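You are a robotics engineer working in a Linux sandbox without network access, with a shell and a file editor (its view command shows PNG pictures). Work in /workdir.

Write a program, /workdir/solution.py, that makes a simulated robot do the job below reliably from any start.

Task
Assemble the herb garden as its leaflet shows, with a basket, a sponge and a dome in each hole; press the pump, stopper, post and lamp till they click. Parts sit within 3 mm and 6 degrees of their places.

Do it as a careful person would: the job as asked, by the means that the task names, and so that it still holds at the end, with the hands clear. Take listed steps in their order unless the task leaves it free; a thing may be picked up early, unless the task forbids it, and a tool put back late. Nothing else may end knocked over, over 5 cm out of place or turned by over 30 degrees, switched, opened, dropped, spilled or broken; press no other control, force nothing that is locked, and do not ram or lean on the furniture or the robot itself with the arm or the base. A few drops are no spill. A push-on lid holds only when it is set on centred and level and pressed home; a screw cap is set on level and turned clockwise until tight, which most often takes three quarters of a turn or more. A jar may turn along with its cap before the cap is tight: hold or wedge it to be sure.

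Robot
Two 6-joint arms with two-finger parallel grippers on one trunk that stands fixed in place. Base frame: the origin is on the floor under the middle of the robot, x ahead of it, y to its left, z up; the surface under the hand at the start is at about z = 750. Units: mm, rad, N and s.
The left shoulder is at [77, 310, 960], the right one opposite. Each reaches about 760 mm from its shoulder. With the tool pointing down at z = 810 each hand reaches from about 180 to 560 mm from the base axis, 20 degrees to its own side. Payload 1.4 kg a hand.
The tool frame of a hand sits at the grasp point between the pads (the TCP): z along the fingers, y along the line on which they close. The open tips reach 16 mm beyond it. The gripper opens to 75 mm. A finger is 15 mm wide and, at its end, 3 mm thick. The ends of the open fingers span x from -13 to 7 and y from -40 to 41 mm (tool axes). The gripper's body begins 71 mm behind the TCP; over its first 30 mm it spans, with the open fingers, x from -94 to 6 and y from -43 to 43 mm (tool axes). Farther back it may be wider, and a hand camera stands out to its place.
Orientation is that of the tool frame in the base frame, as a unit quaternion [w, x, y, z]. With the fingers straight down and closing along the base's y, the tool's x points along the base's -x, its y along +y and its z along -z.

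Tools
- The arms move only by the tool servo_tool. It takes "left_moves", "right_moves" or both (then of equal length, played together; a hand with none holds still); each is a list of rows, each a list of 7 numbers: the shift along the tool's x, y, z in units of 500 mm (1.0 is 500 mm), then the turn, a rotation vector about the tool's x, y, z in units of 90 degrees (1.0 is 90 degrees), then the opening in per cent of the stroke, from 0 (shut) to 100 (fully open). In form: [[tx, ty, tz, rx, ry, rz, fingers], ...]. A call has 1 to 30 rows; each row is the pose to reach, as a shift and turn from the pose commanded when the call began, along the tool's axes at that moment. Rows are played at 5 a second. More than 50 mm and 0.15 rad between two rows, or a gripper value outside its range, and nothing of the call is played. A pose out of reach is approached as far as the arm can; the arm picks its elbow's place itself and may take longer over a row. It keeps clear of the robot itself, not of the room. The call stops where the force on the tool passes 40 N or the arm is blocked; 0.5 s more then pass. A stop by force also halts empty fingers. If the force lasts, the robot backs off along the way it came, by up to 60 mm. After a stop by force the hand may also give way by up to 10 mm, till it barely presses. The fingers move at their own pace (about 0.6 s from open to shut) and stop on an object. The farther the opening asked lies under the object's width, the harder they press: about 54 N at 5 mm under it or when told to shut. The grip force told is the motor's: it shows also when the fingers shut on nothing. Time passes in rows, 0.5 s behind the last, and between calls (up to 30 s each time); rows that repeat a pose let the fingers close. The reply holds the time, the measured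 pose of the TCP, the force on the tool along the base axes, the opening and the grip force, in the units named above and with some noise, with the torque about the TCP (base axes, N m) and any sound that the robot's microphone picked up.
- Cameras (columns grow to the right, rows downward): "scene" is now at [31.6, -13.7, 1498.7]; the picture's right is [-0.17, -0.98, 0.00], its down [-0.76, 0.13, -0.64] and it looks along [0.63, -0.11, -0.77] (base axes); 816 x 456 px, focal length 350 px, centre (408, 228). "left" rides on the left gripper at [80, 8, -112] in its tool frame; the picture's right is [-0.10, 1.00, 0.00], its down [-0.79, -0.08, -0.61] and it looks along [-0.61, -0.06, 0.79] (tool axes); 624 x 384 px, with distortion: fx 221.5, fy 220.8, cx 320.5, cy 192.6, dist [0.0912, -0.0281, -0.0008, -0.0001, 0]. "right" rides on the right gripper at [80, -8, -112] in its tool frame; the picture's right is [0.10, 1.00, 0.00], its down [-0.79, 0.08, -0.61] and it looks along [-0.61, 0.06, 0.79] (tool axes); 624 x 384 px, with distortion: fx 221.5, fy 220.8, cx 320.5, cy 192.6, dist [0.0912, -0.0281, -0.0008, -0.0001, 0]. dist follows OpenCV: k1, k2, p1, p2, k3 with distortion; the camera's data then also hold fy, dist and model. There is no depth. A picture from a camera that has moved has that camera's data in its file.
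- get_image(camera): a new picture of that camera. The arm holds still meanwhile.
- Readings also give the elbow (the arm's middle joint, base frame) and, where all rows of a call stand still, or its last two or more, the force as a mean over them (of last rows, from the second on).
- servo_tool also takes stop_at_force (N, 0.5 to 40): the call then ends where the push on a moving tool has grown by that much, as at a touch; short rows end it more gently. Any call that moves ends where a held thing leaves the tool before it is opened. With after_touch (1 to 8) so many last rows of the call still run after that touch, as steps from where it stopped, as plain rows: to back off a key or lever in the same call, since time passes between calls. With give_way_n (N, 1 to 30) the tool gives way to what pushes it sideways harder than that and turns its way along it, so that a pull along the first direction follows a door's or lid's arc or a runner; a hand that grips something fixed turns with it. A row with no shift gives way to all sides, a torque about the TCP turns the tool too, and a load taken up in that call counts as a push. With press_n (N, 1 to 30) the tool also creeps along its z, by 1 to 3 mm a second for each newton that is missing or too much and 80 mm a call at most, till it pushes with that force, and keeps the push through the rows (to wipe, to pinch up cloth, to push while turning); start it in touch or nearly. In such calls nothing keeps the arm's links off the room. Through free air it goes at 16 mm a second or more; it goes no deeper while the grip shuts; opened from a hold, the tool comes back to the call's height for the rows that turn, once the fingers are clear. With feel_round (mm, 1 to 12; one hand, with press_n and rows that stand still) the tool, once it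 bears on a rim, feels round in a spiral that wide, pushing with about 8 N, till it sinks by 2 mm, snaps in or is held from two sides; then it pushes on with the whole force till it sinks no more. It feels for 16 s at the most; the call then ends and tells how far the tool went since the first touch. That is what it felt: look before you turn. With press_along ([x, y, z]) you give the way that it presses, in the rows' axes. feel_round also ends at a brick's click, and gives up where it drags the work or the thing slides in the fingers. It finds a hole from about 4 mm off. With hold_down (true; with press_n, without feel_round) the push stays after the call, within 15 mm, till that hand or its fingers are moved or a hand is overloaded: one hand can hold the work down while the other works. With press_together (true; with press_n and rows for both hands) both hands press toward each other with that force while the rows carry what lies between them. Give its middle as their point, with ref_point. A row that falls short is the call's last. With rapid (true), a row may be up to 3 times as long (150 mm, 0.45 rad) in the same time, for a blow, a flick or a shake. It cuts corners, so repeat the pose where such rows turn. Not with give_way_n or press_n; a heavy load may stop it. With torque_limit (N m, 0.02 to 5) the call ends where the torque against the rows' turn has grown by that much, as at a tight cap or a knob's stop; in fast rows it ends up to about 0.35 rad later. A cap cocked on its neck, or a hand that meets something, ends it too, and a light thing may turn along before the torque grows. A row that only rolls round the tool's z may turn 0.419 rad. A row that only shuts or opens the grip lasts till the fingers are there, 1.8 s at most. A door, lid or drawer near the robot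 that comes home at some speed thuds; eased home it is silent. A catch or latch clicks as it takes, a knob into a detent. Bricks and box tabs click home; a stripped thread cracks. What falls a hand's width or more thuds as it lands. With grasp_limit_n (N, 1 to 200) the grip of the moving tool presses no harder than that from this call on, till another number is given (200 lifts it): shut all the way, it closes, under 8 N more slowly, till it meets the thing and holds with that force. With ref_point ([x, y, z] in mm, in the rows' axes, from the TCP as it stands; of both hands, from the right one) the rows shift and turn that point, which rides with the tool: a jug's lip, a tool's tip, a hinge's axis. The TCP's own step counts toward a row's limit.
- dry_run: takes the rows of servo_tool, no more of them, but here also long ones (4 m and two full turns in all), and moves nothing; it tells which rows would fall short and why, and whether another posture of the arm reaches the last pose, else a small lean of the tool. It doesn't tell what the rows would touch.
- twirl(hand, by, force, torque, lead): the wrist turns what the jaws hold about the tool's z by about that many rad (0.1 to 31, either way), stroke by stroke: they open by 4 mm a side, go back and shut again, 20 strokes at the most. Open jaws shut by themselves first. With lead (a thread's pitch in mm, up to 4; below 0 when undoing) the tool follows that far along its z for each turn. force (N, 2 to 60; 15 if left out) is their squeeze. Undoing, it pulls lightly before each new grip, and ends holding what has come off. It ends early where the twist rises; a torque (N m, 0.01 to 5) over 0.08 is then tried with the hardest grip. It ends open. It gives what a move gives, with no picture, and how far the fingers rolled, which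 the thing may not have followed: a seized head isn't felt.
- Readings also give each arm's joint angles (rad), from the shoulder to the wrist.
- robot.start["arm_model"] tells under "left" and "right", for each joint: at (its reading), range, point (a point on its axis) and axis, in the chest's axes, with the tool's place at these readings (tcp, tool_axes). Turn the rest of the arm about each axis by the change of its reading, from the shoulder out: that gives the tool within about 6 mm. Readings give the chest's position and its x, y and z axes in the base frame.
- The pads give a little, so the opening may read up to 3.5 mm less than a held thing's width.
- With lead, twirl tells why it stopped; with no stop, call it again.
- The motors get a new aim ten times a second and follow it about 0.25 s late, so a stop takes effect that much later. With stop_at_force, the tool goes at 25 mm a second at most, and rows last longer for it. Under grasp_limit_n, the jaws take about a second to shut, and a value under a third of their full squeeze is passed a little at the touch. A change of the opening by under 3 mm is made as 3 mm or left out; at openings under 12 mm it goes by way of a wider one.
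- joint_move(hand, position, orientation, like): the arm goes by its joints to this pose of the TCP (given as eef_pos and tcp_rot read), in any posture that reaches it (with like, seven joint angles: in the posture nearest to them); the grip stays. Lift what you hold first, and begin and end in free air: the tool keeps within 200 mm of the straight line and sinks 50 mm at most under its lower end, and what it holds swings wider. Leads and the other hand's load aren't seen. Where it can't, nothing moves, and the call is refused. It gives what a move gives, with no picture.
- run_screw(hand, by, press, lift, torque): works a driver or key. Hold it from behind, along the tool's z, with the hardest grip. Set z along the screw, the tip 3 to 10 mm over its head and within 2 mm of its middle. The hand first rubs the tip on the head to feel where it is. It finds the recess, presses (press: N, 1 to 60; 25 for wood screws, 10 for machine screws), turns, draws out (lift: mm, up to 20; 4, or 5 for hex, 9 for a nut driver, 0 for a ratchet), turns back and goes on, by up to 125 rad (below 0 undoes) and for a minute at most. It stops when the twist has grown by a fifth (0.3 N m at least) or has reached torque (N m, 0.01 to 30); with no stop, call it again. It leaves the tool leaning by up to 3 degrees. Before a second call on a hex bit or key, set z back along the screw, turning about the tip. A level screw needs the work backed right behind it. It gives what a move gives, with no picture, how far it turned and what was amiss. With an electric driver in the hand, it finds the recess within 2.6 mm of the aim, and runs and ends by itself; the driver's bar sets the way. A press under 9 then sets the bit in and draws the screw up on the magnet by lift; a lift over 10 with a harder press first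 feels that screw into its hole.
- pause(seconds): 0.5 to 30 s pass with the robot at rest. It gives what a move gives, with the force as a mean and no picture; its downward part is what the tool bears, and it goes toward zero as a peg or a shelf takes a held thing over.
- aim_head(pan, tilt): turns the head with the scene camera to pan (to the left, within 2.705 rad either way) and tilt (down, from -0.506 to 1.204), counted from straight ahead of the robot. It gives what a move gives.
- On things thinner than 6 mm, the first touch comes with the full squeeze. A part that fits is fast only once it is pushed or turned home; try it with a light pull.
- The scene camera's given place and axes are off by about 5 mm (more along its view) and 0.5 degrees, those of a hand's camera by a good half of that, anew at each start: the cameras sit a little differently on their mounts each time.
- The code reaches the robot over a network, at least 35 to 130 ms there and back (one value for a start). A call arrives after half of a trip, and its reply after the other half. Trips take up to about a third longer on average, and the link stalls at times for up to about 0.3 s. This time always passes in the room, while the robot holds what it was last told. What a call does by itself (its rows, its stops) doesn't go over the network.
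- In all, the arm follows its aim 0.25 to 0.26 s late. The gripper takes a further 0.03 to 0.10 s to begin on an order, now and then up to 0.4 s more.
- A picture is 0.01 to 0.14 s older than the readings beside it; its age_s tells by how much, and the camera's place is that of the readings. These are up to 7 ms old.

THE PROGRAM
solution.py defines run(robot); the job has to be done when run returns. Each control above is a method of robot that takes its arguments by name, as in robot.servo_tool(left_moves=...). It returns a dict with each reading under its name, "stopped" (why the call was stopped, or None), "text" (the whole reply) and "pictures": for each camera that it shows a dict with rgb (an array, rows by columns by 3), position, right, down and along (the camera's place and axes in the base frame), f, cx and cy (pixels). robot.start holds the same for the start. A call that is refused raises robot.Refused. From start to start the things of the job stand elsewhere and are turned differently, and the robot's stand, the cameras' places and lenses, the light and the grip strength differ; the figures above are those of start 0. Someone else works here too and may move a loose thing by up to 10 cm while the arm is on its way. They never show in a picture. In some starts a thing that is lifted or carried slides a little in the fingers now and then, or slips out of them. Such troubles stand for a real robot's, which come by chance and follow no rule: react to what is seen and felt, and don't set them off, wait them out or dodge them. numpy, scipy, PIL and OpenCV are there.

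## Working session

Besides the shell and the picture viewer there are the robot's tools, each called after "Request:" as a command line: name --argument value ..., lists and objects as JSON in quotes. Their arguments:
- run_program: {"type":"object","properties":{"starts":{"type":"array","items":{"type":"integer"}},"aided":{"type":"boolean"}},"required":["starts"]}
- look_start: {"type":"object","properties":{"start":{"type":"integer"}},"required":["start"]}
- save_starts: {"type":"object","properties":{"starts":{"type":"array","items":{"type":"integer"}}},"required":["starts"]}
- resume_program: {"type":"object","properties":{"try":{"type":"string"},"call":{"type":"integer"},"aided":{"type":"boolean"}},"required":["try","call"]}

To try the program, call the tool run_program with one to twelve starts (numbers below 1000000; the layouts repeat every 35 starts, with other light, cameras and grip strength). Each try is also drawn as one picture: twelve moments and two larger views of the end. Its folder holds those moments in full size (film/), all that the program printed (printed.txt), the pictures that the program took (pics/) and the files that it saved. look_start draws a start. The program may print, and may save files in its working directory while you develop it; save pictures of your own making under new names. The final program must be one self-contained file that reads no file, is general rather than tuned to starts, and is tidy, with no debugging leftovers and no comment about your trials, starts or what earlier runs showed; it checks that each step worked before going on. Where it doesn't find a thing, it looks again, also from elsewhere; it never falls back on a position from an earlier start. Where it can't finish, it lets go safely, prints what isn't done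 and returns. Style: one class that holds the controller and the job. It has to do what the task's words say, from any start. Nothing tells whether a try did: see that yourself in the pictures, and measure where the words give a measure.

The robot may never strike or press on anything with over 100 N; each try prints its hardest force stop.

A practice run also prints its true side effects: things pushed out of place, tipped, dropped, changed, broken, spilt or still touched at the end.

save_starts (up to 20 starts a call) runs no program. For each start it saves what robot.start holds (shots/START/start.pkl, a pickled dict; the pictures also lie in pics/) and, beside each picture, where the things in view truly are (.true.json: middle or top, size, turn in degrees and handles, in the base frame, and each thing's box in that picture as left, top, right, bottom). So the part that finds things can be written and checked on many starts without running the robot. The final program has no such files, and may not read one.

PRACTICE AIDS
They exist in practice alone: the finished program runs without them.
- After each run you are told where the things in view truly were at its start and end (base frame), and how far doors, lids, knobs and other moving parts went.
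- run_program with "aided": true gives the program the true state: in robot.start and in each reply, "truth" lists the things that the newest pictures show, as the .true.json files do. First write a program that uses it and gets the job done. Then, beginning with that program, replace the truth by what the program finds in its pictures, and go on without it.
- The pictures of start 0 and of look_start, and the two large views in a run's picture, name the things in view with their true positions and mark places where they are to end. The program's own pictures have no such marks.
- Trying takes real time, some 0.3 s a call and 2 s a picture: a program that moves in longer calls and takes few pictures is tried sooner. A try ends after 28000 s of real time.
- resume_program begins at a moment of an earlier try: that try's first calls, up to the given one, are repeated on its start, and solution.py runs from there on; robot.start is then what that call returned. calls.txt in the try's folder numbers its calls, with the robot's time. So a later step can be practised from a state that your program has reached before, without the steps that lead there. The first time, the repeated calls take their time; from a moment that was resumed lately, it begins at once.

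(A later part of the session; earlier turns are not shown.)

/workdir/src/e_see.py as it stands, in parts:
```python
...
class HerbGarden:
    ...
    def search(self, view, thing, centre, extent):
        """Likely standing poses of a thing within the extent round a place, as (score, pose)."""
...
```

Request:
run_program --starts '[101,102,103,104]' --aided true

```text
start 101: the program ran to its end; ended at 897 s after 441 calls; force stops 0; side effects: none; picture: runs/016_start101/film.png
truly, at the start (base frame, mm): garden tank middle [479.0, -80.0, 798.0], turned 90.0 degrees; planting deck middle [348.0, -395.0, 787.0], turned -90.0 degrees; net basket middle [550.0, 321.0, 798.0], turned -90.0 degrees; seed sponge middle [478.0, 321.0, 802.0], turned -90.0 degrees; sprouting dome middle [402.0, 323.0, 792.0], turned -90.0 degrees; net basket middle [550.0, 250.0, 798.0], turned -90.0 degrees; seed sponge middle [478.0, 250.0, 802.0], turned -90.0 degrees; sprouting dome middle [402.0, 251.0, 792.0], turned -90.0 degrees; net basket middle [550.0, 179.0, 798.0], turned -90.0 degrees; seed sponge middle [478.0, 179.0, 802.0], turned -90.0 degrees; sprouting dome middle [402.0, 179.0, 792.0], turned -90.0 degrees; net basket middle [550.0, 108.0, 798.0], turned -90.0 degrees; seed sponge middle [478.0, 108.0, 802.0], turned -90.0 degrees; sprouting dome middle [402.0, 106.0, 792.0], turned -90.0 degrees; water pump middle [320.0, 145.0, 795.0], turned -90.0 degrees; filler stopper middle [320.0, 255.0, 784.0], turned -90.0 degrees
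truly, at the end (base frame, mm): garden tank middle [348.0, -78.0, 798.0], turned -90.0 degrees; planting deck middle [334.0, -79.0, 831.0], turned -90.0 degrees; net basket middle [362.0, -12.0, 811.0], turned -130.0 degrees; seed sponge middle [363.0, -12.0, 817.0], turned -129.0 degrees; sprouting dome middle [363.0, -11.0, 841.0], turned 127.0 degrees; net basket middle [303.0, -12.0, 811.0], turned -147.0 degrees; seed sponge middle [303.0, -11.0, 818.0], turned -150.0 degrees; sprouting dome middle [304.0, -12.0, 841.0], turned -90.0 degrees; net basket middle [306.0, -145.0, 811.0], turned -135.0 degrees; seed sponge middle [363.0, -146.0, 818.0], turned -135.0 degrees; sprouting dome middle [362.0, -144.0, 841.0], turned -134.0 degrees; net basket middle [363.0, -145.0, 811.0], turned -135.0 degrees; seed sponge middle [305.0, -146.0, 818.0], turned -119.0 degrees; sprouting dome middle [306.0, -147.0, 841.0], turned -103.0 degrees; filler stopper middle [292.0, -79.0, 825.0], turned 135.0 degrees; lamp post middle [415.0, -77.0, 916.0], turned -90.0 degrees

start 102: the program ran to its end; ended at 1259 s after 520 calls; force stops 0; side effects: hg dome is still touched; picture: runs/016_start102/film.png
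truly, at the start (base frame, mm): garden tank middle [424.0, -185.0, 798.0], turned -71.0 degrees; planting deck middle [298.0, -495.0, 787.0], turned -90.0 degrees; net basket middle [500.0, 221.0, 798.0], turned -90.0 degrees; seed sponge middle [428.0, 221.0, 802.0], turned -90.0 degrees; sprouting dome middle [352.0, 223.0, 792.0], turned -90.0 degrees; net basket middle [500.0, 150.0, 798.0], turned -90.0 degrees; seed sponge middle [428.0, 150.0, 802.0], turned -90.0 degrees; sprouting dome middle [352.0, 151.0, 792.0], turned -90.0 degrees; net basket middle [500.0, 79.0, 798.0], turned -90.0 degrees; seed sponge middle [428.0, 79.0, 802.0], turned -90.0 degrees; sprouting dome middle [352.0, 79.0, 792.0], turned -90.0 degrees; net basket middle [500.0, 8.0, 798.0], turned -90.0 degrees; seed sponge middle [428.0, 8.0, 802.0], turned -90.0 degrees; sprouting dome middle [352.0, 6.0, 792.0], turned -90.0 degrees; water pump middle [270.0, 45.0, 795.0], turned -90.0 degrees; filler stopper middle [270.0, 155.0, 784.0], turned -90.0 degrees
truly, at the end (base frame, mm): garden tank middle [291.0, -178.0, 798.0], turned -89.0 degrees; planting deck middle [275.0, -178.0, 831.0], turned -89.0 degrees; net basket middle [303.0, -112.0, 811.0], turned -155.0 degrees; seed sponge middle [302.0, -111.0, 817.0], turned -134.0 degrees; sprouting dome middle [244.0, -113.0, 841.0], turned -115.0 degrees; net basket middle [245.0, -113.0, 811.0], turned -135.0 degrees; seed sponge middle [245.0, -114.0, 818.0], turned -134.0 degrees; sprouting dome middle [536.0, -99.0, 768.0], turned -175.0 degrees; net basket middle [248.0, -243.0, 811.0], turned -152.0 degrees; seed sponge middle [305.0, -244.0, 818.0], turned -122.0 degrees; sprouting dome middle [172.0, -249.0,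 775.0], turned 76.0 degrees; net basket middle [304.0, -245.0, 811.0], turned -77.0 degrees; seed sponge middle [248.0, -243.0, 818.0], turned -44.0 degrees; sprouting dome middle [303.0, -246.0, 841.0], turned -89.0 degrees; filler stopper middle [233.0, -178.0, 825.0], turned -29.0 degrees; lamp post middle [359.0, -178.0, 916.0], turned -89.0 degrees
Not done: 1 x lamp (no lamp can be taken to its seat).

start 103: the program ran to its end; ended at 818 s after 422 calls; force stops 0; side effects: none; picture: runs/016_start103/film.png
truly, at the start (base frame, mm): garden tank middle [489.0, -246.0, 798.0], turned -95.0 degrees; planting deck middle [348.0, -545.0, 787.0], turned -90.0 degrees; net basket middle [550.0, 171.0, 798.0], turned -90.0 degrees; seed sponge middle [478.0, 171.0, 802.0], turned -90.0 degrees; sprouting dome middle [402.0, 173.0, 792.0], turned -90.0 degrees; net basket middle [550.0, 100.0, 798.0], turned -90.0 degrees; seed sponge middle [478.0, 100.0, 802.0], turned -90.0 degrees; sprouting dome middle [402.0, 101.0, 792.0], turned -90.0 degrees; net basket middle [550.0, 29.0, 798.0], turned -90.0 degrees; seed sponge middle [478.0, 29.0, 802.0], turned -90.0 degrees; sprouting dome middle [402.0, 29.0, 792.0], turned -90.0 degrees; net basket middle [550.0, -42.0, 798.0], turned -90.0 degrees; seed sponge middle [478.0, -42.0, 802.0], turned -90.0 degrees; sprouting dome middle [402.0, -44.0, 792.0], turned -90.0 degrees; water pump middle [320.0, -5.0, 795.0], turned -90.0 degrees; filler stopper middle [320.0, 105.0, 784.0], turned -90.0 degrees
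truly, at the end (base frame, mm): garden tank middle [347.0, -220.0, 798.0], turned -91.0 degrees; planting deck middle [331.0, -220.0, 831.0], turned -91.0 degrees; net basket middle [303.0, -153.0, 811.0], turned -135.0 degrees; seed sponge middle [360.0, -156.0, 818.0], turned -140.0 degrees; sprouting dome middle [305.0, -153.0, 841.0], turned -122.0 degrees; net basket middle [361.0, -155.0, 811.0], turned -133.0 degrees; seed sponge middle [303.0, -154.0, 818.0], turned -115.0 degrees; sprouting dome middle [361.0, -155.0, 841.0], turned -103.0 degrees; net basket middle [301.0, -286.0, 811.0], turned 168.0 degrees; seed sponge middle [357.0, -288.0, 818.0], turned -134.0 degrees; sprouting dome middle [302.0, -285.0, 841.0], turned -29.0 degrees; net basket middle [357.0, -288.0, 811.0], turned -125.0 degrees; seed sponge middle [301.0, -286.0, 818.0], turned -131.0 degrees; sprouting dome middle [356.0, -288.0, 841.0], turned -92.0 degrees; filler stopper middle [289.0, -220.0, 825.0], turned -82.0 degrees; lamp post middle [414.0, -221.0, 916.0], turned -92.0 degrees
Not done: 1 x lamp (no lamp can be taken to its seat).

start 104: the program ran to its end; ended at 853 s after 442 calls; force stops 0; side effects: none; picture: runs/016_start104/film.png
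truly, at the start (base frame, mm): garden tank middle [424.0, -90.0, 798.0], turned -91.0 degrees; planting deck middle [298.0, -395.0, 787.0], turned -90.0 degrees; net basket middle [500.0, 321.0, 798.0], turned -90.0 degrees; seed sponge middle [428.0, 321.0, 802.0], turned -90.0 degrees; sprouting dome middle [352.0, 324.0, 792.0], turned -90.0 degrees; net basket middle [500.0, 250.0, 798.0], turned -90.0 degrees; seed sponge middle [428.0, 250.0, 802.0], turned -90.0 degrees; sprouting dome middle [352.0, 251.0, 792.0], turned -90.0 degrees; net basket middle [500.0, 179.0, 798.0], turned -90.0 degrees; seed sponge middle [428.0, 179.0, 802.0], turned -90.0 degrees; sprouting dome middle [352.0, 179.0, 792.0], turned -90.0 degrees; net basket middle [500.0, 108.0, 798.0], turned -90.0 degrees; seed sponge middle [428.0, 108.0, 802.0], turned -90.0 degrees; sprouting dome middle [352.0, 106.0, 792.0], turned -90.0 degrees; water pump middle [270.0, 145.0, 795.0], turned -90.0 degrees; filler stopper middle [270.0, 255.0, 784.0], turned -90.0 degrees
truly, at the end (base frame, mm): garden tank middle [294.0, -68.0, 798.0], turned -90.0 degrees; planting deck middle [279.0, -68.0, 831.0], turned -90.0 degrees; net basket middle [308.0, -3.0, 811.0], turned -128.0 degrees; seed sponge middle [307.0, -3.0, 818.0], turned -124.0 degrees; sprouting dome middle [308.0, -5.0, 841.0], turned -132.0 degrees; net basket middle [250.0, -2.0, 811.0], turned -52.0 degrees; seed sponge middle [249.0, -1.0, 818.0], turned -71.0 degrees; sprouting dome middle [250.0, 0.0, 842.0], turned -92.0 degrees; net basket middle [308.0, -135.0, 811.0], turned -136.0 degrees; seed sponge middle [308.0, -136.0, 818.0], turned -128.0 degrees; sprouting dome middle [310.0, -136.0, 841.0],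 turned -127.0 degrees; net basket middle [249.0, -134.0, 811.0], turned -121.0 degrees; seed sponge middle [249.0, -135.0, 818.0], turned -109.0 degrees; sprouting dome middle [251.0, -134.0, 842.0], turned -93.0 degrees; filler stopper middle [237.0, -68.0, 825.0], turned -90.0 degrees; lamp post middle [362.0, -69.0, 916.0], turned -90.0 degrees
Not done: 1 x lamp (no lamp can be taken to its seat).
```

```bash
cd /workdir/dev; cat > s.py <<'E'
import sys,glob,re
pat=sys.argv[2] if len(sys.argv)>2 else r'REFIT|ASTRAY|SETBACK|STOP|NO PLAN|Traceback|Error|REACH|thud|pop'
w=int(sys.argv[3]) if len(sys.argv)>3 else 110
for d in sorted(glob.glob('/workdir/runs/'+sys.argv[1]+'*')):
    L=[l.rstrip() for l in open(d+'/dev.txt')]; print('==',d.split('/')[-1],'snaps',sum('HEARD' in l and 'snap' in l for l in L),'hovers',sum(' hover ' in l for l in L))
    out=[re.sub(r' +',' ',l)[:w] for l in L if re.search(pat,l)]
    prev=None
    for l in out[:int(sys.argv[4]) if len(sys.argv)>4 else 30]:
        if l!=prev: print(l)
        prev=l
E
python3 s.py 016
```

```text
== 016_start101 snaps 4 hovers 23
 76 REFIT deck 0.66 -> 0.84 [ 0.9 0.1 -0.7 | 0.1 0.3 0.0]
124 REFIT basket 0.40 -> 0.52 [ 0.4 -0.0 -1.1 | -0.2 -2.0 0.1]
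143 REFIT basket 0.40 -> 0.49 [ -0.1 0.0 -1.4 | 0.0 -0.7 -0.0]
208 REFIT sponge 0.59 -> 0.71 [ -3.0 -2.4 3.9 | -3.9 4.9 -5.1]
278 REFIT dome 0.75 -> 0.92 [ -1.4 0.2 1.3 | 0.0 1.8 0.1]
283 REFIT dome 0.82 -> 0.93 [ -0.9 0.1 0.9 | 0.1 2.1 -0.0]
294 REFIT dome 0.74 -> 0.89 [ -1.6 0.0 1.8 | -0.1 2.2 0.0]
312 REFIT dome 0.60 -> 0.78 [ -1.3 0.0 1.6 | 0.0 0.7 0.1]
322 REFIT dome 0.74 -> 0.84 [ 0.7 -0.7 1.2 | -2.0 1.8 -1.8]
328 REFIT dome 0.45 -> 0.80 [ -2.5 -0.1 2.5 | 0.2 -2.0 -0.0]
332 REFIT dome 0.72 -> 0.82 [ -1.1 0.1 0.2 | -0.0 -1.1 0.1]
394 REFIT lamp 0.29 -> 0.53 [ -0.9 0.1 -0.9 | 0.1 0.1 0.1]
== 016_start102 snaps 3 hovers 24
 63 REFIT deck 0.74 -> 0.85 [ -0.0 0.0 -0.8 | 0.0 0.2 0.0]
111 REFIT basket 0.39 -> 0.54 [ 0.8 -0.3 -1.5 | -0.2 -1.5 0.3]
189 REFIT sponge 0.41 -> 0.53 [ 1.7 -0.0 -0.6 | -0.0 -3.1 -0.1]
258 REFIT dome 0.80 -> 0.90 [ -1.1 -0.1 1.8 | -0.1 2.7 -0.0]
278 REFIT dome 0.73 -> 0.86 [ -1.7 -0.1 -0.0 | 0.0 1.8 -0.1]
298 REFIT dome 0.56 -> 0.84 [ -1.3 -0.0 3.2 | -0.0 1.2 0.1]
310 REFIT dome 0.67 -> 0.82 [ -3.3 -0.9 3.3 | -1.2 -2.2 -0.6]
328 REFIT dome 0.41 -> 0.75 [ -3.1 -0.0 -7.1 | -0.2 -0.7 -0.0]
339 REFIT dome 0.71 -> 0.83 [ -0.1 -0.1 0.8 | 3.8 -5.6 2.9]
349 REFIT post 0.58 -> 0.71 [ -0.1 -0.1 1.8 | -0.4 -0.5 0.2]
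440 ASTRAY
442 SETBACK the lamp is not where it was
450 HEARD 'thud'
464 SETBACK the lamp is not where it was
488 SETBACK the lamp is not where it was
NO PLAN lamp
512 SETBACK no lamp can be taken to its seat
NO PLAN lamp
515 SETBACK no lamp can be taken to its seat
== 016_start103 snaps 3 hovers 18
 76 SETBACK the stopper is not where it was
148 REFIT basket 0.45 -> 0.57 [ 1.4 0.1 -1.4 | -0.0 -1.0 0.1]
171 REFIT basket 0.39 -> 0.51 [ 0.6 -0.1 -1.3 | 0.0 -1.2 -0.3]
245 REFIT sponge 0.40 -> 0.60 [ 2.8 0.0 -1.5 | 0.1 -11.1 -0.2]
261 REFIT dome 0.71 -> 0.85 [ -1.9 -0.0 1.9 | -0.0 1.1 -0.1]
280 REFIT dome 0.59 -> 0.86 [ -1.5 0.0 3.6 | -0.2 2.1 0.1]
331 REFIT post 0.48 -> 0.76 [ -1.2 -0.2 4.8 | -1.0 0.7 0.1]
403 ASTRAY
405 SETBACK the lamp is not where it was
NO PLAN lamp
408 SETBACK no lamp can be taken to its seat
NO PLAN lamp
411 SETBACK no lamp can be taken to its seat
NO PLAN lamp
414 SETBACK no lamp can be taken to its seat
417 REACH d (1 is at the shoulder); short by 7.0 mm and 0.0 rad) right joints allow a turn about the tool's z 
NO PLAN lamp
417 SETBACK no lamp can be taken to its seat
420 REACH d (1 is at the shoulder); short by 4.0 mm and 0.0 rad) right joints allow a turn about the tool's z 
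== 016_start104 snaps 3 hovers 23
 17 SETBACK the fingers missed the tank
160 REFIT basket 0.38 -> 0.50 [ 0.2 -0.2 -1.1 | 0.1 -2.7 0.0]
203 REFIT sponge 0.46 -> 0.60 [ 1.4 0.0 -1.0 | -0.3 -3.5 0.1]
238 REFIT sponge 0.23 -> 0.44 [ -0.6 -0.2 -0.9 | -0.1 -13.9 -0.3]
283 REFIT dome 0.67 -> 0.82 [ -1.1 -0.4 2.9 | 0.8 -3.6 -0.9]
289 REFIT dome 0.76 -> 0.88 [ -1.3 -0.0 1.4 | 0.2 3.5 -0.1]
299 REFIT dome 0.67 -> 0.83 [ 0.2 0.9 1.6 | 2.3 -2.8 3.2]
316 SETBACK the dome is not where it was
326 REFIT dome 0.68 -> 0.85 [ -1.9 -0.2 2.0 | 0.1 -1.0 -0.0]
422 ASTRAY
424 SETBACK the lamp is not where it was
NO PLAN lamp
429 SETBACK no lamp can be taken to its seat
432 REACH end (1 is at the shoulder); short by 4.0 mm and 0.0 rad) right joints allow a turn about the tool's 
NO PLAN lamp
432 SETBACK no lamp can be taken to its seat
435 REACH end (1 is at the shoulder); short by 8.0 mm and 0.0 rad) right joints allow a turn about the tool's 
NO PLAN lamp
435 SETBACK no lamp can be taken to its seat
NO PLAN lamp
438 SETBACK no lamp can be taken to its seat
```

```bash
cd /workdir/runs; sed -n '/PLAN lamp/,$p' 016_start101/dev.txt | grep -v " look " | cut -c1-130 | head -40
```

```text
385 PLAN lamp right at [ 555.1 -394.1  774. ] to [414.2 -77.  985. ] yaw 0 -> 1 tilt 30 30 0.0s
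387 confirm lamp 0.71
389 confirm lamp 0.71
391 down       r [ -1.4  -0.3  -1.7 | -0.0  0.1 -0.1] F [-0.9  0.6  2.1] op 51.5   
394 REFIT lamp 0.29 -> 0.53 [ -0.9   0.1  -0.9 |  0.1  0.1  0.1]
404 hover      r [ -0.1  -0.5  -1.2 | -0.3 -0.4  0.1] F [-0.6 -1.3 -2.2] op 31.7   
405 in 12      r [ -0.2  -0.3  15.7 |  0.2 -0.4 -0.1] F [4.2 3.4 2.8] op 31.7   
406 in 5       r [  0.9   0.7  13.3 |  0.3 -0.9  0.0] F [-0.5  0.7  4.2] op 31.7   
410 seated lamp 0.43 -> 0.43 [ 0. -0.  0.] [0. 0. 0.]
    true seat-part 
410 PRESS lamp right yaw 30 tilt 30
416 press 4    r [ -1.1  -1.4  12.2 | -0.2  0.3 -0.0] F [-1.9 -0.7  0.4] op 0.0   
417 press 10   r [ -2.1  -1.1  10.5 | -0.4  0.7 -0.0] F [-2.1 -1.3  6.9] op 0.0   
418 press 15   r [ -3.5  -2.6   8.4 | -0.5  1.0 -0.0] F [-3.8 -1.5 11.9] op 0.0   
419 press 19   r [ -5.3  -2.4   6.0 | -0.7  1.2  0.0] F [ 1.1  0.1 19.3] op 0.0   
420 press 23   r [ -5.1  -2.7   3.2 | -0.7  1.4  0.0] F [ 1.3  0.8 23.3] op 0.0   
421 press 27   r [ -5.1  -2.7  -0.4 | -0.9  1.6  0.1] F [ 1.2  1.2 27. ] op 0.0   
422 press 31   r [ -3.7  -2.7  -1.9 | -0.8  1.1 -0.1] F [ 1.   0.3 29.5] op 0.0   
423 press 35   r [ -3.9  -2.4  -3.0 | -0.8  1.2  0.0] F [-0.7  0.1 32.5] op 0.0   
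425 PRESS lamp right yaw 30 tilt 30
430 press 4    r [ -1.8  -0.4  11.8 | -0.1  0.1 -0.0] F [-0.8 -0.4  1. ] op 0.0   
431 press 10   r [ -2.1  -0.8  10.3 | -0.2  0.4 -0.0] F [ 1.   0.9 10. ] op 0.0   
432 press 15   r [ -3.3  -1.8   8.5 | -0.3  0.9 -0.0] F [ 2.1  0.8 15.4] op 0.0   
433 press 19   r [ -4.9  -1.2   6.5 | -0.5  0.9  0.1] F [-0.6 -0.7 17.6] op 0.0   
434 press 23   r [ -5.3  -1.9   2.4 | -0.6  1.4  0.2] F [-0.3 -0.4 20.4] op 0.0   
435 press 27   r [ -5.2  -2.4  -0.6 | -0.7  1.4  0.0] F [-1.1 -0.4 24.7] op 0.0   
436 press 31   r [ -4.8  -2.5  -3.0 | -0.7  1.3  0.0] F [ 1.4  1.5 30. ] op 0.0   
437 HEARD 'snap'
437 press 35   r [ -4.4  -1.4 -13.4 | -1.4  2.2  0.2] F [ 0.8  0.4 29.6] op 0.0  snap 
```

```bash
cd /workdir; ls; ls dev src; wc -l src/*; ls runs 2>/dev/null | tail -8
```

```text
dev
pics
runs
shots
solution.py
src
src_old1
src_old2
start0
dev:
b2.py
b3.py
b4.py
b5.py
b6.py
base0.py
build.py
bundle.py
c1.pkl
c1.py
c2.pkl
c2.py
c3.pkl
c3.py
calib.py
cam.py
col.py
e.py
e1.py
e2.py
ed.py
f1.py
fin.pkl
fin.py
fin2.py
kin.py
lay.py
lib.py
m.png
m1.png
m1.py
mont.py
o1.txt
o2.txt
q1.py
q2.py
reach1.py
s.py
sheet0.png
sheet1.png
sheet2.png
t1.py
t2.py
t3.py
t4.py
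t5.py
t6.py
tab.py
top.py
v.py
vis.py
w1.py
w2.py
x_1.py
x_2.py
x_collect.py
x_dev.py
z1.py
zoom.py

src:
a_geometry.py
b_shapes.py
c_camera.py
d_kit.py
e_see.py
f_move.py
g_hands.py
  110 src/a_geometry.py
   84 src/b_shapes.py
  160 src/c_camera.py
  139 src/d_kit.py
  409 src/e_see.py
  138 src/f_move.py
  433 src/g_hands.py
 1473 total
015_start101
015_start102
015_start103
015_start104
016_start101
016_start102
016_start103
016_start104
```

```bash
cd /workdir; cat src/a*.py src/d_kit.py src/f_move.py
```

```text
"""Assembles the herb garden: pump, deck, stopper, baskets, sponges, domes, post and lamp.

Every part is known by its shape. Each picture is matched against these shapes, which tells at
once where the parts are, how a held part sits in the fingers and where the hand truly is.
Lengths are in mm; a pose is a 4 x 4 matrix in the base frame unless another frame is named.
"""
import itertools
from types import SimpleNamespace as Record

import cv2
import numpy as np
from scipy.linalg import block_diag
from scipy.spatial import ConvexHull
from scipy.spatial.transform import Rotation

# ---------------------------------------------------------------------------------- poses


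def first(entry):
    return entry[0]


def among(thing, things):
    return any(thing is other for other in things)


def pose(place=(0, 0, 0), axes=np.eye(3)):
    T = np.eye(4)
    T[:3, :3], T[:3, 3] = axes, place
    return T


def shift(x=0.0, y=0.0, z=0.0):
    return pose((x, y, z))


def turn(axis, angle):
    """Pose turned about the x, y or z axis by an angle in rad."""
    i, j = {'x': (1, 2), 'y': (2, 0), 'z': (0, 1)}[axis]
    T = np.eye(4)
    T[i, i] = T[j, j] = np.cos(angle)
    T[j, i], T[i, j] = np.sin(angle), -np.sin(angle)
    return T


def spin(degrees):
    return turn('z', np.radians(degrees))


def inv(T):
    return pose(-T[:3, :3].T @ T[:3, 3], T[:3, :3].T)


def apply(T, points):
    return np.asarray(points, float) @ T[:3, :3].T + T[:3, 3]


def unit(v):
    return v / np.maximum(np.linalg.norm(v, axis=-1, keepdims=True), 1e-9)


def from_twist(x):
    return pose(x[:3], Rotation.from_rotvec(x[3:6]).as_matrix())


def to_twist(T):
    return np.r_[T[:3, 3], Rotation.from_matrix(T[:3, :3]).as_rotvec()]


def heading(T):
    """Direction of a pose's x axis seen from above, in degrees."""
    return np.degrees(np.arctan2(T[1, 0], T[0, 0]))


def wrap(degrees):
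    return (degrees + 180) % 360 - 180


def distance(A, B):
    return np.linalg.norm(A[:3, 3] - B[:3, 3])


def derivative(place, state):
    """Twist of the pose place(state), in its own frame, per unit of each entry of the state."""
    back = inv(place(state))
    return np.transpose([to_twist(back @ place(state + step)) / 1e-4 for step in 1e-4 * np.eye(len(state))])


def covariance(spread, frame=np.eye(4)):
    """Covariance of a pose whose shifts and turns have this spread in a frame that rides on it."""
    axes = frame[:3, :3]
    moved = np.block([[axes, np.cross(frame[:3, 3], axes.T).T], [np.zeros((3, 3)), axes]]) * spread
    return moved @ moved.T


def lean(T):
    """Angle between a pose's z axis and the vertical, in degrees."""
    return np.degrees(np.arccos(np.clip(T[2, 2], -1, 1)))


def level(T):
    """The frame at a pose's origin that has the base's axes, relative to that pose."""
    return pose(axes=T[:3, :3].T)


def tool(yaw, tilt):
    """Fingers down, leaning outward by tilt toward the direction yaw (degrees)."""
    return spin(yaw) @ turn('y', np.pi - np.radians(tilt))


# -------------------------------------------------------------------------------- the kit

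TABLE, TRAY_FLOOR, TANK_RIM = 750.0, 24.0, 75.0
HOLES = [(x, y) for y in (29, -29) for x in (-66, 66)]
FILLER, PEG = (0, -42), (0, 82.5)

# A part's frame has its origin under its middle (the lamp's: under its cap) and z upward.
TOP = dict(material=LIT, rims=(1,), crease=True, sides=False)
UNSEEN = dict(material=LIT, rims=(), sides=False)
TRAY = join(block(279.6, 320.2, 29.5, 30, WOOD, corner=11, sides=False, solid=False, step=10))
PIN = dict(width=18, depth=12, material=BLACK, corner=2, step=2)
COVERED_TANK = join(without(join(block(240, 135, 0, 75, corner=14, solid=False, step=5, **TOP),
                                 block(36, 31, 0, 75, y=82, **TOP)), (-18.5, 18.5), (66, 69)),
                    frame(240, 135, 4, 0, 75), block(232, 127, 0, 6, **UNSEEN), block(low=75, high=96.5, y=PEG[1], **PIN))
TANK = join(COVERED_TANK, block(231, 126, 6, 75, corner=10, hole=True, step=5, **TOP), frame(50, 40, 3, 6, 12),
            block(50, 40, 6, 12, GREEN, solid=False), block(43, 33.5, 6, 12, GREEN, hole=True))
PUMP = join(block(41.3, 31.2, 0, 29.5, SLATE, crease=True, step=2), lathe([(4, 30), (4, 42)], **UNSEEN))
DECK = join(block(230, 125.5, 0, 6, GREEN, corner=10, sides=False, step=6),
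            *[lathe([(17, 0), (17, 6)], GREEN, *hole, hole=True, rims=(1,)) for hole in HOLES],
            lathe([(9.8, 0), (9.8, 6)], GREEN, *FILLER, hole=True, rims=(1,)), block(12, 34, 6, 27, y=5, **UNSEEN))
STOPPER = join(lathe([(12.8, 7.7), (12.8, 19.3)], BLUE, crease=True), lathe([(9.4, 0), (9.4, 8)], BLUE, rims=(0,)))
COLLAR = join(lathe([(19.5, 36), (20, 44)], BLACK), lathe([(20, 44), (19, 48.3)], **TOP),
              lathe([(15.4, 36), (15.4, 48.3)], hole=True, **TOP))
BASKET = join(COLLAR, lathe([(11, 0), (15.5, 36)], BLACK, rims=(0,), sides=False))
RACK = lathe([(30, 0), (30, 19)], **UNSEEN)
RACKED_BASKET = join(RACK, COLLAR, lathe([(15, 20), (15.5, 36)], BLACK, rims=(0,), sides=False))
DIMPLE = lathe([(3.6, 50), (3.6, 55)], hole=True, **TOP)
SPONGE = join(lathe([(9.5, 0), (13.6, 55)], BROWN, crease=True), DIMPLE)
RACKED_SPONGE = join(RACK, lathe([(11.9, 20), (13.6, 55)], BROWN, crease=True), DIMPLE)
DOME = join(lathe([(23.5, 0), (22.9, 25.7), (21.5, 29.3), (17.5, 32.4), (11.5, 34.8), (4, 36)], CLEAR))
POST = join(block(27, 21, 0, 160, STEEL, step=4), block(low=160, high=181.5, **PIN))
LAMP = without(join(block(198.6, 47.5, 0, 16.2, y=-82.5, corner=12, step=5, **TOP), block(28, 45.5, 0, 16.2, y=-36.3, **TOP),
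                    block(32.4, 27.3, 0, 27.7, step=2, **TOP)), (-13.5, 13.5), (-62, -56))

# core: radius and height of a disc that shows the part's material from anywhere above.
# repeat: the turn after which it looks the same, 0 if it is round.
KINDS = dict(
    tray=Record(count=2, shape=TRAY, material=WOOD, core=(125, 24), repeat=180),
    tank=Record(count=1, shape=TANK, material=WHITE, core=(55, 50), repeat=360),
    deck=Record(count=1, shape=DECK, material=GREEN, core=(50, 4), repeat=360),
    lamp=Record(count=1, shape=LAMP, material=WHITE, core=(10, 24), repeat=360),
    post=Record(count=1, shape=POST, material=STEEL, core=(8, 110), repeat=180),
    stopper=Record(count=1, shape=STOPPER, material=BLUE, core=(10, 18), repeat=0),
    dome=Record(count=4, shape=DOME, material=CLEAR, core=(18, 24), repeat=0),
    basket=Record(count=4, shape=BASKET, material=BLACK, core=(17, 44), repeat=0),
    sponge=Record(count=4, shape=SPONGE, material=BROWN, core=(9, 42), repeat=0),
    pump=Record(count=1, shape=PUMP, material=SLATE, core=(14, 24), repeat=180))
RACKED = dict(basket=RACKED_BASKET, sponge=RACKED_SPONGE)

# How each part is held. widths: by the direction (degrees) in which the hand faces it; y and tip: the place
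# of the pinch and the height of the fingertips on it; force: of the grip; play: how far off its seat it may start.
# Heights over the seat: hover, from which it is lowered; stages, each an aim and the height that it must then
# be under; proud, up to which it counts as in its seat.
GRIPS = dict(
    tank=Record(widths={0: 12, 90: 18, 180: 12, 270: 18}, y=PEG[1], tip=79, force=200),
    pump=Record(widths={0: 32, 90: 42}, y=0, tip=14, force=200, play=.7, hover=16, stages=[(-2, 4.5)], proud=4.5),
    deck=Record(widths={90: 14, 270: 14}, y=2, tip=10, force=200, play=.6, hover=16, stages=[(-4, 6)], proud=2.5),
    stopper=Record(widths={0: 26}, y=0, tip=11.5, force=200, play=.7, hover=17, stages=[(-1, 5)], proud=5),
    basket=Record(widths={0: 40}, y=0, tip=38, force=10, play=1.2, hover=45, stages=[(26, 33), (2, 8)], proud=6),
    sponge=Record(widths={0: 27}, y=0, tip=43, force=5, play=1.2, hover=55, stages=[(36, 43), (10, 16)], proud=6),
    dome=Record(widths={0: 47}, y=0, tip=9, force=8, play=.8, hover=22, stages=[(1, 7)], proud=6),
    post=Record(widths={0: 21, 90: 27}, y=0, tip=112, force=200, play=.7, hover=31, stages=[(12, 19), (3, 12)], proud=12),
    lamp=Record(widths={90: 32, 270: 32}, y=-4, tip=7, force=200, play=.7, hover=31, stages=[(12, 19), (5, 15)], proud=15))
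PINCH, FINGERTIPS = shift(-1, 0, 10), shift(4, 0, 16)  # in the tool's frame

# The leaflet's steps: the part, what it sits on, and its seats there.
STEPS = [('pump', 'tank', [shift(z=6)]), ('deck', 'tank', [shift(z=68)]), ('stopper', 'deck', [shift(*FILLER, -2.5)]),
         *[(name, 'deck', [shift(*hole, z) for hole in HOLES]) for name, z in (('basket', -30.5), ('sponge', -28), ('dome', 5.5))],
         ('post', 'tank', [shift(*PEG, 75)]), ('lamp', 'post', [shift(z=160)])]
CLICKING = ('pump', 'stopper', 'post', 'lamp')
# The height of the face on which a part is pressed, and the fingers' opening for it.
PRESSED = dict(pump=(30, 16), deck=(27, 0), stopper=(20, 0), post=(182, 0), lamp=(28, 0))
WATCHED = ('post', 'lamp')  # the hand that holds them cannot see their seats

# Back edge (x) and thickness (y) of a finger along the tool's z; its front edge is at x = 6.
FINGER = [(-45, -44.7, 22.1), (-25, -34.4, 13.5), (-3, -20.8, 5.9), (10, -10.5, 4.0), (16, -5.0, 2.7)]
FINGERS = {side: join(loft([oblong(6 - back, thick, z, (6 + back) / 2, side * thick / 2) for z, back, thick in FINGER],
                           BLACK, rims=(4,), step=2)) for side in (-1, 1)}
PALM = join(block(100, 130, -200, -45, x=-44, **UNSEEN))
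HAND = join(PALM, block(100, 50, -175, -98, x=56, **UNSEEN), block(90, 90, -280, -200, x=-44, **UNSEEN))
FINGER_POINTS = np.array([(x, y, z) for z in (16, 10, 3, -4, -12, -22, -33, -45, -60)
                          for back, thick in [[np.interp(z, *np.transpose(FINGER)[[0, k]]) for k in (1, 2)]]
                          for x in np.linspace(back - 2 - max(0, -45 - z), 7, 3 + (z < 0) + (z < -20)) for y in (0, thick)])
BODY_POINTS = np.array([*itertools.product(np.linspace(-94, 6, 7), np.linspace(-43, 43, 6), (-68,)),
                        *itertools.product((-94, -44, 6), (-43, -15, 15, 43), (-90, -115)),
                        *itertools.product((72, 88, 105), (-24, 0, 24), (-101, -120, -140)),
                        *itertools.product((20, 45), (-15, 15), (-135, -165))])
AHEAD, BETWEEN_FINGERS = shift(2, 0, 178), shift(-92, 0, 187)  # places that a hand's camera sees well
MOUNTS = dict(left=from_twist([80, 7.9, -111.1, -.4968, -.548, 1.602]),
              right=from_twist([80, -7.9, -111.1, -.534, -.484, 1.4165]))

# -------------------------------------------------------------------------------- the arm

LOWEST = np.array([-2.583, -1.536, .035, -1.536, .035, -2.059])
HIGHEST = np.array([3.019, 2.059, 3.054, 1.536, 3.107, 2.059])
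UPPER_ARM, FOREARM, FOREARM_SLANT = 264.0, np.hypot(245, 60), np.arctan2(245, 60)
STIFFNESS = np.array([80, 80, 80, 10, 10, 10]) * 1e3  # N mm per rad
FRICTION = np.array([6, 15, 11, 10, 10, 8]) * 1e-3  # rad by which each joint trails its aim
TREMOR = FRICTION * (1, 1, -1, 1, 1, 1)
ROW_UNITS = np.array([500] * 3 + [np.pi / 2] * 3)
ROBOT_PLATE = hull([oblong(300, 760, z, x=-5) for z in (880, 915)])
WRIST_TO_TOOL = shift(44, 0, 166.3)


def shoulder(sign):
    """Foot of an arm; sign is 1 for the right arm and -1 for the left one."""
    return np.array([60.0, -300.0 * sign, 960.0])


def forward(sign, q):
    return (pose(shoulder(sign)) @ turn('z', sign * q[0]) @ shift(20) @ turn('y', q[1]) @ shift(z=UPPER_ARM)
            @ turn('y', q[2] - np.pi / 2) @ shift(245, 0, 60) @ turn('y', q[3]) @ shift(74)
            @ turn('z', sign * (np.pi / 2 - q[4])) @ turn('y', np.pi / 2) @ turn('z', sign * q[5]) @ WRIST_TO_TOOL)


def backward(sign, T):
    """Joint angles for a tool pose; beyond the reach, those of the stretched arm pointing there."""
    wrist = T[:3, 3] - T[:3, :3] @ WRIST_TO_TOOL[:3, 3] - shoulder(sign)
    swing = np.arctan2(wrist[1], wrist[0])
    local = turn('z', -swing) @ T
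    pitch, sway = np.arctan2(-local[2, 2], local[0, 2]), np.arcsin(np.clip(local[1, 2], -1, 1))
    out, up = np.hypot(*wrist[:2]) - 20 - 74 * np.cos(pitch), wrist[2] + 74 * np.sin(pitch)
    bend = np.arccos(np.clip((out ** 2 + up ** 2 - UPPER_ARM ** 2 - FOREARM ** 2) / (2 * UPPER_ARM * FOREARM), -1, 1))
    lift = np.arctan2(out, up) - np.arctan2(FOREARM * np.sin(bend), UPPER_ARM + FOREARM * np.cos(bend))
    rest = (turn('y', pitch) @ turn('z', sway) @ turn('y', np.pi / 2)).T @ local
    return np.array([sign * swing, lift, bend + np.pi / 2 - FOREARM_SLANT, pitch - lift - bend + FOREARM_SLANT,
                     np.pi / 2 - sign * sway, sign * np.arctan2(rest[1, 0], rest[0, 0])])


def leeway(q):
    """How far (rad) the joints are from their stops, and the elbow from being stretched."""
    return min((q - LOWEST).min(), (HIGHEST - q).min(), (q[2] - np.pi / 2 + FOREARM_SLANT - .25) / 2)


def jacobian(sign, q):
    """Shift and turn of the tool, along the base's axes, per rad of each joint."""
    return np.kron(np.eye(2), forward(sign, q)[:3, :3]) @ derivative(lambda joints: forward(sign, joints), q)


    # ----------------------------------------------------------------------------- moving

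    def send(self, arm, joints, grip=None, **options):
        """Plays a list of joint aims, a row each. A stop or a lost load raises an error."""
        arm.grip, self.last_moved = arm.grip if grip is None else grip, arm
        for start in range(0, len(joints), 30):
            poses = [forward(arm.sign, q) for q in joints[start:start + 30]]
            rows = [[*(to_twist(inv(arm.command) @ T) / ROW_UNITS).tolist(), arm.grip / .75] for T in poses]
            self.reading = self.robot.servo_tool(**{arm.name + '_moves': rows}, **options)
            heard, stopped = self.reading.get('heard', ''), self.reading['stopped']
            self.clicks += heard.count('snap') - heard.count('pop')
            arm.command = self.read_pose(arm) if stopped else poses[-1]
            if arm.held is not None and self.opening(arm) < arm.hold - 7:
                kind = arm.held.kind
                self.loosen(arm.held, None)
                raise RuntimeError(f'the {kind} slipped out of the fingers')
            if stopped:
                raise RuntimeError(stopped)

    def aim(self, arm):
        return backward(arm.sign, arm.command)

    def rows_through(self, arm, corners, pace=35):
        """Joint aims from the present one through the corners, eased in and out, about pace mm apart."""
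        corners = np.array([self.aim(arm), *corners])
        fine = np.vstack([np.linspace(a, b, 8, endpoint=False) for a, b in zip(corners, corners[1:])] + [corners[-1:]])
        poses = [forward(arm.sign, q) for q in fine]
        steps = [to_twist(inv(A) @ B) for A, B in zip(poses, poses[1:])]
        length = np.cumsum([0] + [max(np.linalg.norm(s[:3]), 330 * np.linalg.norm(s[3:]), 1e-6) for s in steps])
        speeds = np.ones(int(length[-1] / pace) + 3)
        speeds[[0, -1]], speeds[-2] = .4, .75
        marks = np.cumsum(speeds) / speeds.sum() * length[-1]
        return list(np.transpose([np.interp(marks, length, column) for column in fine.T]))

    def line_to(self, arm, goal):
        """Moves the tool straight to a pose and shakes it to rest there."""
        start = self.true_pose(arm, self.aim(arm))
        way = to_twist(inv(start) @ goal)
        corners = [self.joints_for(arm, start @ from_twist(way * share)) for share in (.25, .5, .75, 1)]
        self.send_shaking(arm, self.rows_through(arm, corners, 12))

    def send_shaking(self, arm, rows, **options):
        """Plays the rows and ends with a fading tremor that frees the joints from their friction."""
        tremor = [rows[-1] + (-1) ** k * size * TREMOR for k, size in enumerate(np.linspace(1.8, .3, 8))]
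        self.send(arm, rows + tremor + rows[-1:], **options)
        arm.command = arm.command @ from_twist(.7 * to_twist(inv(arm.command) @ self.read_pose(arm)))

    def glide(self, arm, goal, exact=False):
        """Moves the tool straight to a pose without a tremor, each joint's aim leading by its friction."""
        start = self.hand(arm)
        way = to_twist(inv(start) @ goal)
        count = int(max(np.linalg.norm(way[:3]), 200 * np.linalg.norm(way[3:])) / 10) + 2
        rows = [self.joints_for(arm, start @ from_twist(way * share))
                for share in np.sin(np.arange(1, count + 1) / count * np.pi / 2)]
        sense = np.clip((rows[-1] - self.joints(arm)) / .004, -1, 1)
        self.send(arm, [q + .85 * FRICTION * sense for q in rows])
        if exact and abs(self.miss(arm, goal)[2]) > 1.2:
            short = rows[-1] - self.joints(arm)
            self.send(arm, [self.aim(arm) + short * (short * sense > 0)] * 2)

    def rise(self, arm, height=40):
        self.glide(arm, shift(z=height) @ self.hand(arm))

    def miss(self, arm, goal, point=PINCH):
        """How far a frame that rides on the tool is from where it would be at the goal, in the base's axes."""
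        here, there = self.hand(arm) @ point, goal @ point
        return np.r_[here[:3, 3] - there[:3, 3], to_twist(here @ inv(there))[3:]]

    def settle(self, arm, goal, play, point=PINCH):
        """Brings the hand to rest at the goal, within the play if it can."""
        for _ in range(5):
            miss = self.miss(arm, goal, point)
            if np.hypot(*miss[:2]) < play and abs(miss[2]) < 3 and np.linalg.norm(miss[3:]) < .015:
                break
            self.line_to(arm, goal)

    def relax(self, arm):
        """Takes the strain off an arm by aiming at where it is."""
        self.send(arm, self.rows_through(arm, [self.joints(arm)], 15))

    def squeeze(self, arm, opening, force=200):
        self.send(arm, [self.aim(arm)] * 2, grip=opening, grasp_limit_n=force)

    def room(self, arm, T, opening, load=None, ignore=()):
        """Least gap between the hand at T, with a load given as (thing, pose in the tool's frame), and all else."""
        fingers = [(FINGER_POINTS + (0, opening / 2, 0)) * (1, side, 1) for side in (-1, 1)]
        carried = [] if load is None else [apply(load[1], load[0].shape.edges[::4, :3])]
        points = apply(T, np.vstack([BODY_POINTS, *fingers, *carried]))
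        gaps = [(points[:, 2] - self.floor(points)).min(), clearance(points, [ROBOT_PLATE]),
                (self.back_edge() + .2 * (points[:, 2] - TABLE) - points[:, 0]).min()]
        if not among(self.other(arm), ignore):
            gaps.append(clearance(apply(inv(self.hand(self.other(arm))), points), HAND.hulls) - 15)
        for thing in self.things:
            if thing.shape.hulls and thing is not arm.held and not among(thing, ignore):
                local = apply(inv(self.where(thing)), points)
                local = local[np.linalg.norm(local, axis=1) < thing.shape.radius + 40]
                if len(local):
                    gaps.append(clearance(local, thing.shape.hulls))
        return min(gaps)

    def back_edge(self):
        """The leaflet and other things stand behind the trays; the hands keep in front of them."""
        return max([tray.T[0, 3] + 185 for tray in self.all('tray')], default=np.inf)

    def raised(self, arm, T, height):
        """Joints for a pose lifted to the height, and drawn in toward the shoulder as far as that takes."""
        inward = unit((shoulder(arm.sign) - T[:3, 3]) * (1, 1, 0))
        for pull in range(0, 300, 15):
            q = self.joints_for(arm, pose(pull * inward + (0, 0, max(0, height - T[2, 3]))) @ T)
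            if leeway(q) > .05:
                return q
        return self.joints_for(arm, T)

    def travel(self, arm, goal, shake=False, **options):
        """Takes the hand to a pose by the lowest way that keeps it and its load clear of everything."""
        start, load = self.hand(arm), arm.held and (arm.held, arm.held.T)
        opening = self.opening(arm) if load else max(self.opening(arm), options.get('grip', 0))
        ends, best = [(T, self.room(arm, T, opening, load) - 2) for T in (start, goal)], (-np.inf, None)

        def slack(T):
            return self.room(arm, T, opening, load) - min(25, *[gap + .25 * distance(T, end) for end, gap in ends])
        for height in (0, 860, 890, 920, 950, 990, 1030, 1070):
            corners = [self.raised(arm, T, height) for T in (start, goal) if T[2, 3] < height] + [self.joints_for(arm, goal)]
            least = min(slack(self.true_pose(arm, q)) for q in self.rows_through(arm, corners, 20)[1:])
            best = max(best, (least - height / 1000, corners), key=first)
            if least >= 0:
                break
        (self.send_shaking if shake else self.send)(arm, self.rows_through(arm, best[1], 28 if load else 38), **options)

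    def park(self, arm):
        goal = pose((150, -560 * arm.sign, 1010)) @ tool(-60 * arm.sign, 0)
        if distance(self.hand(arm), goal) > 60:
            self.travel(arm, goal)

    def use(self, arm):
        """Clears the other arm out of the way of this one."""
        self.park(self.other(arm))
        self.last_arm = arm
```

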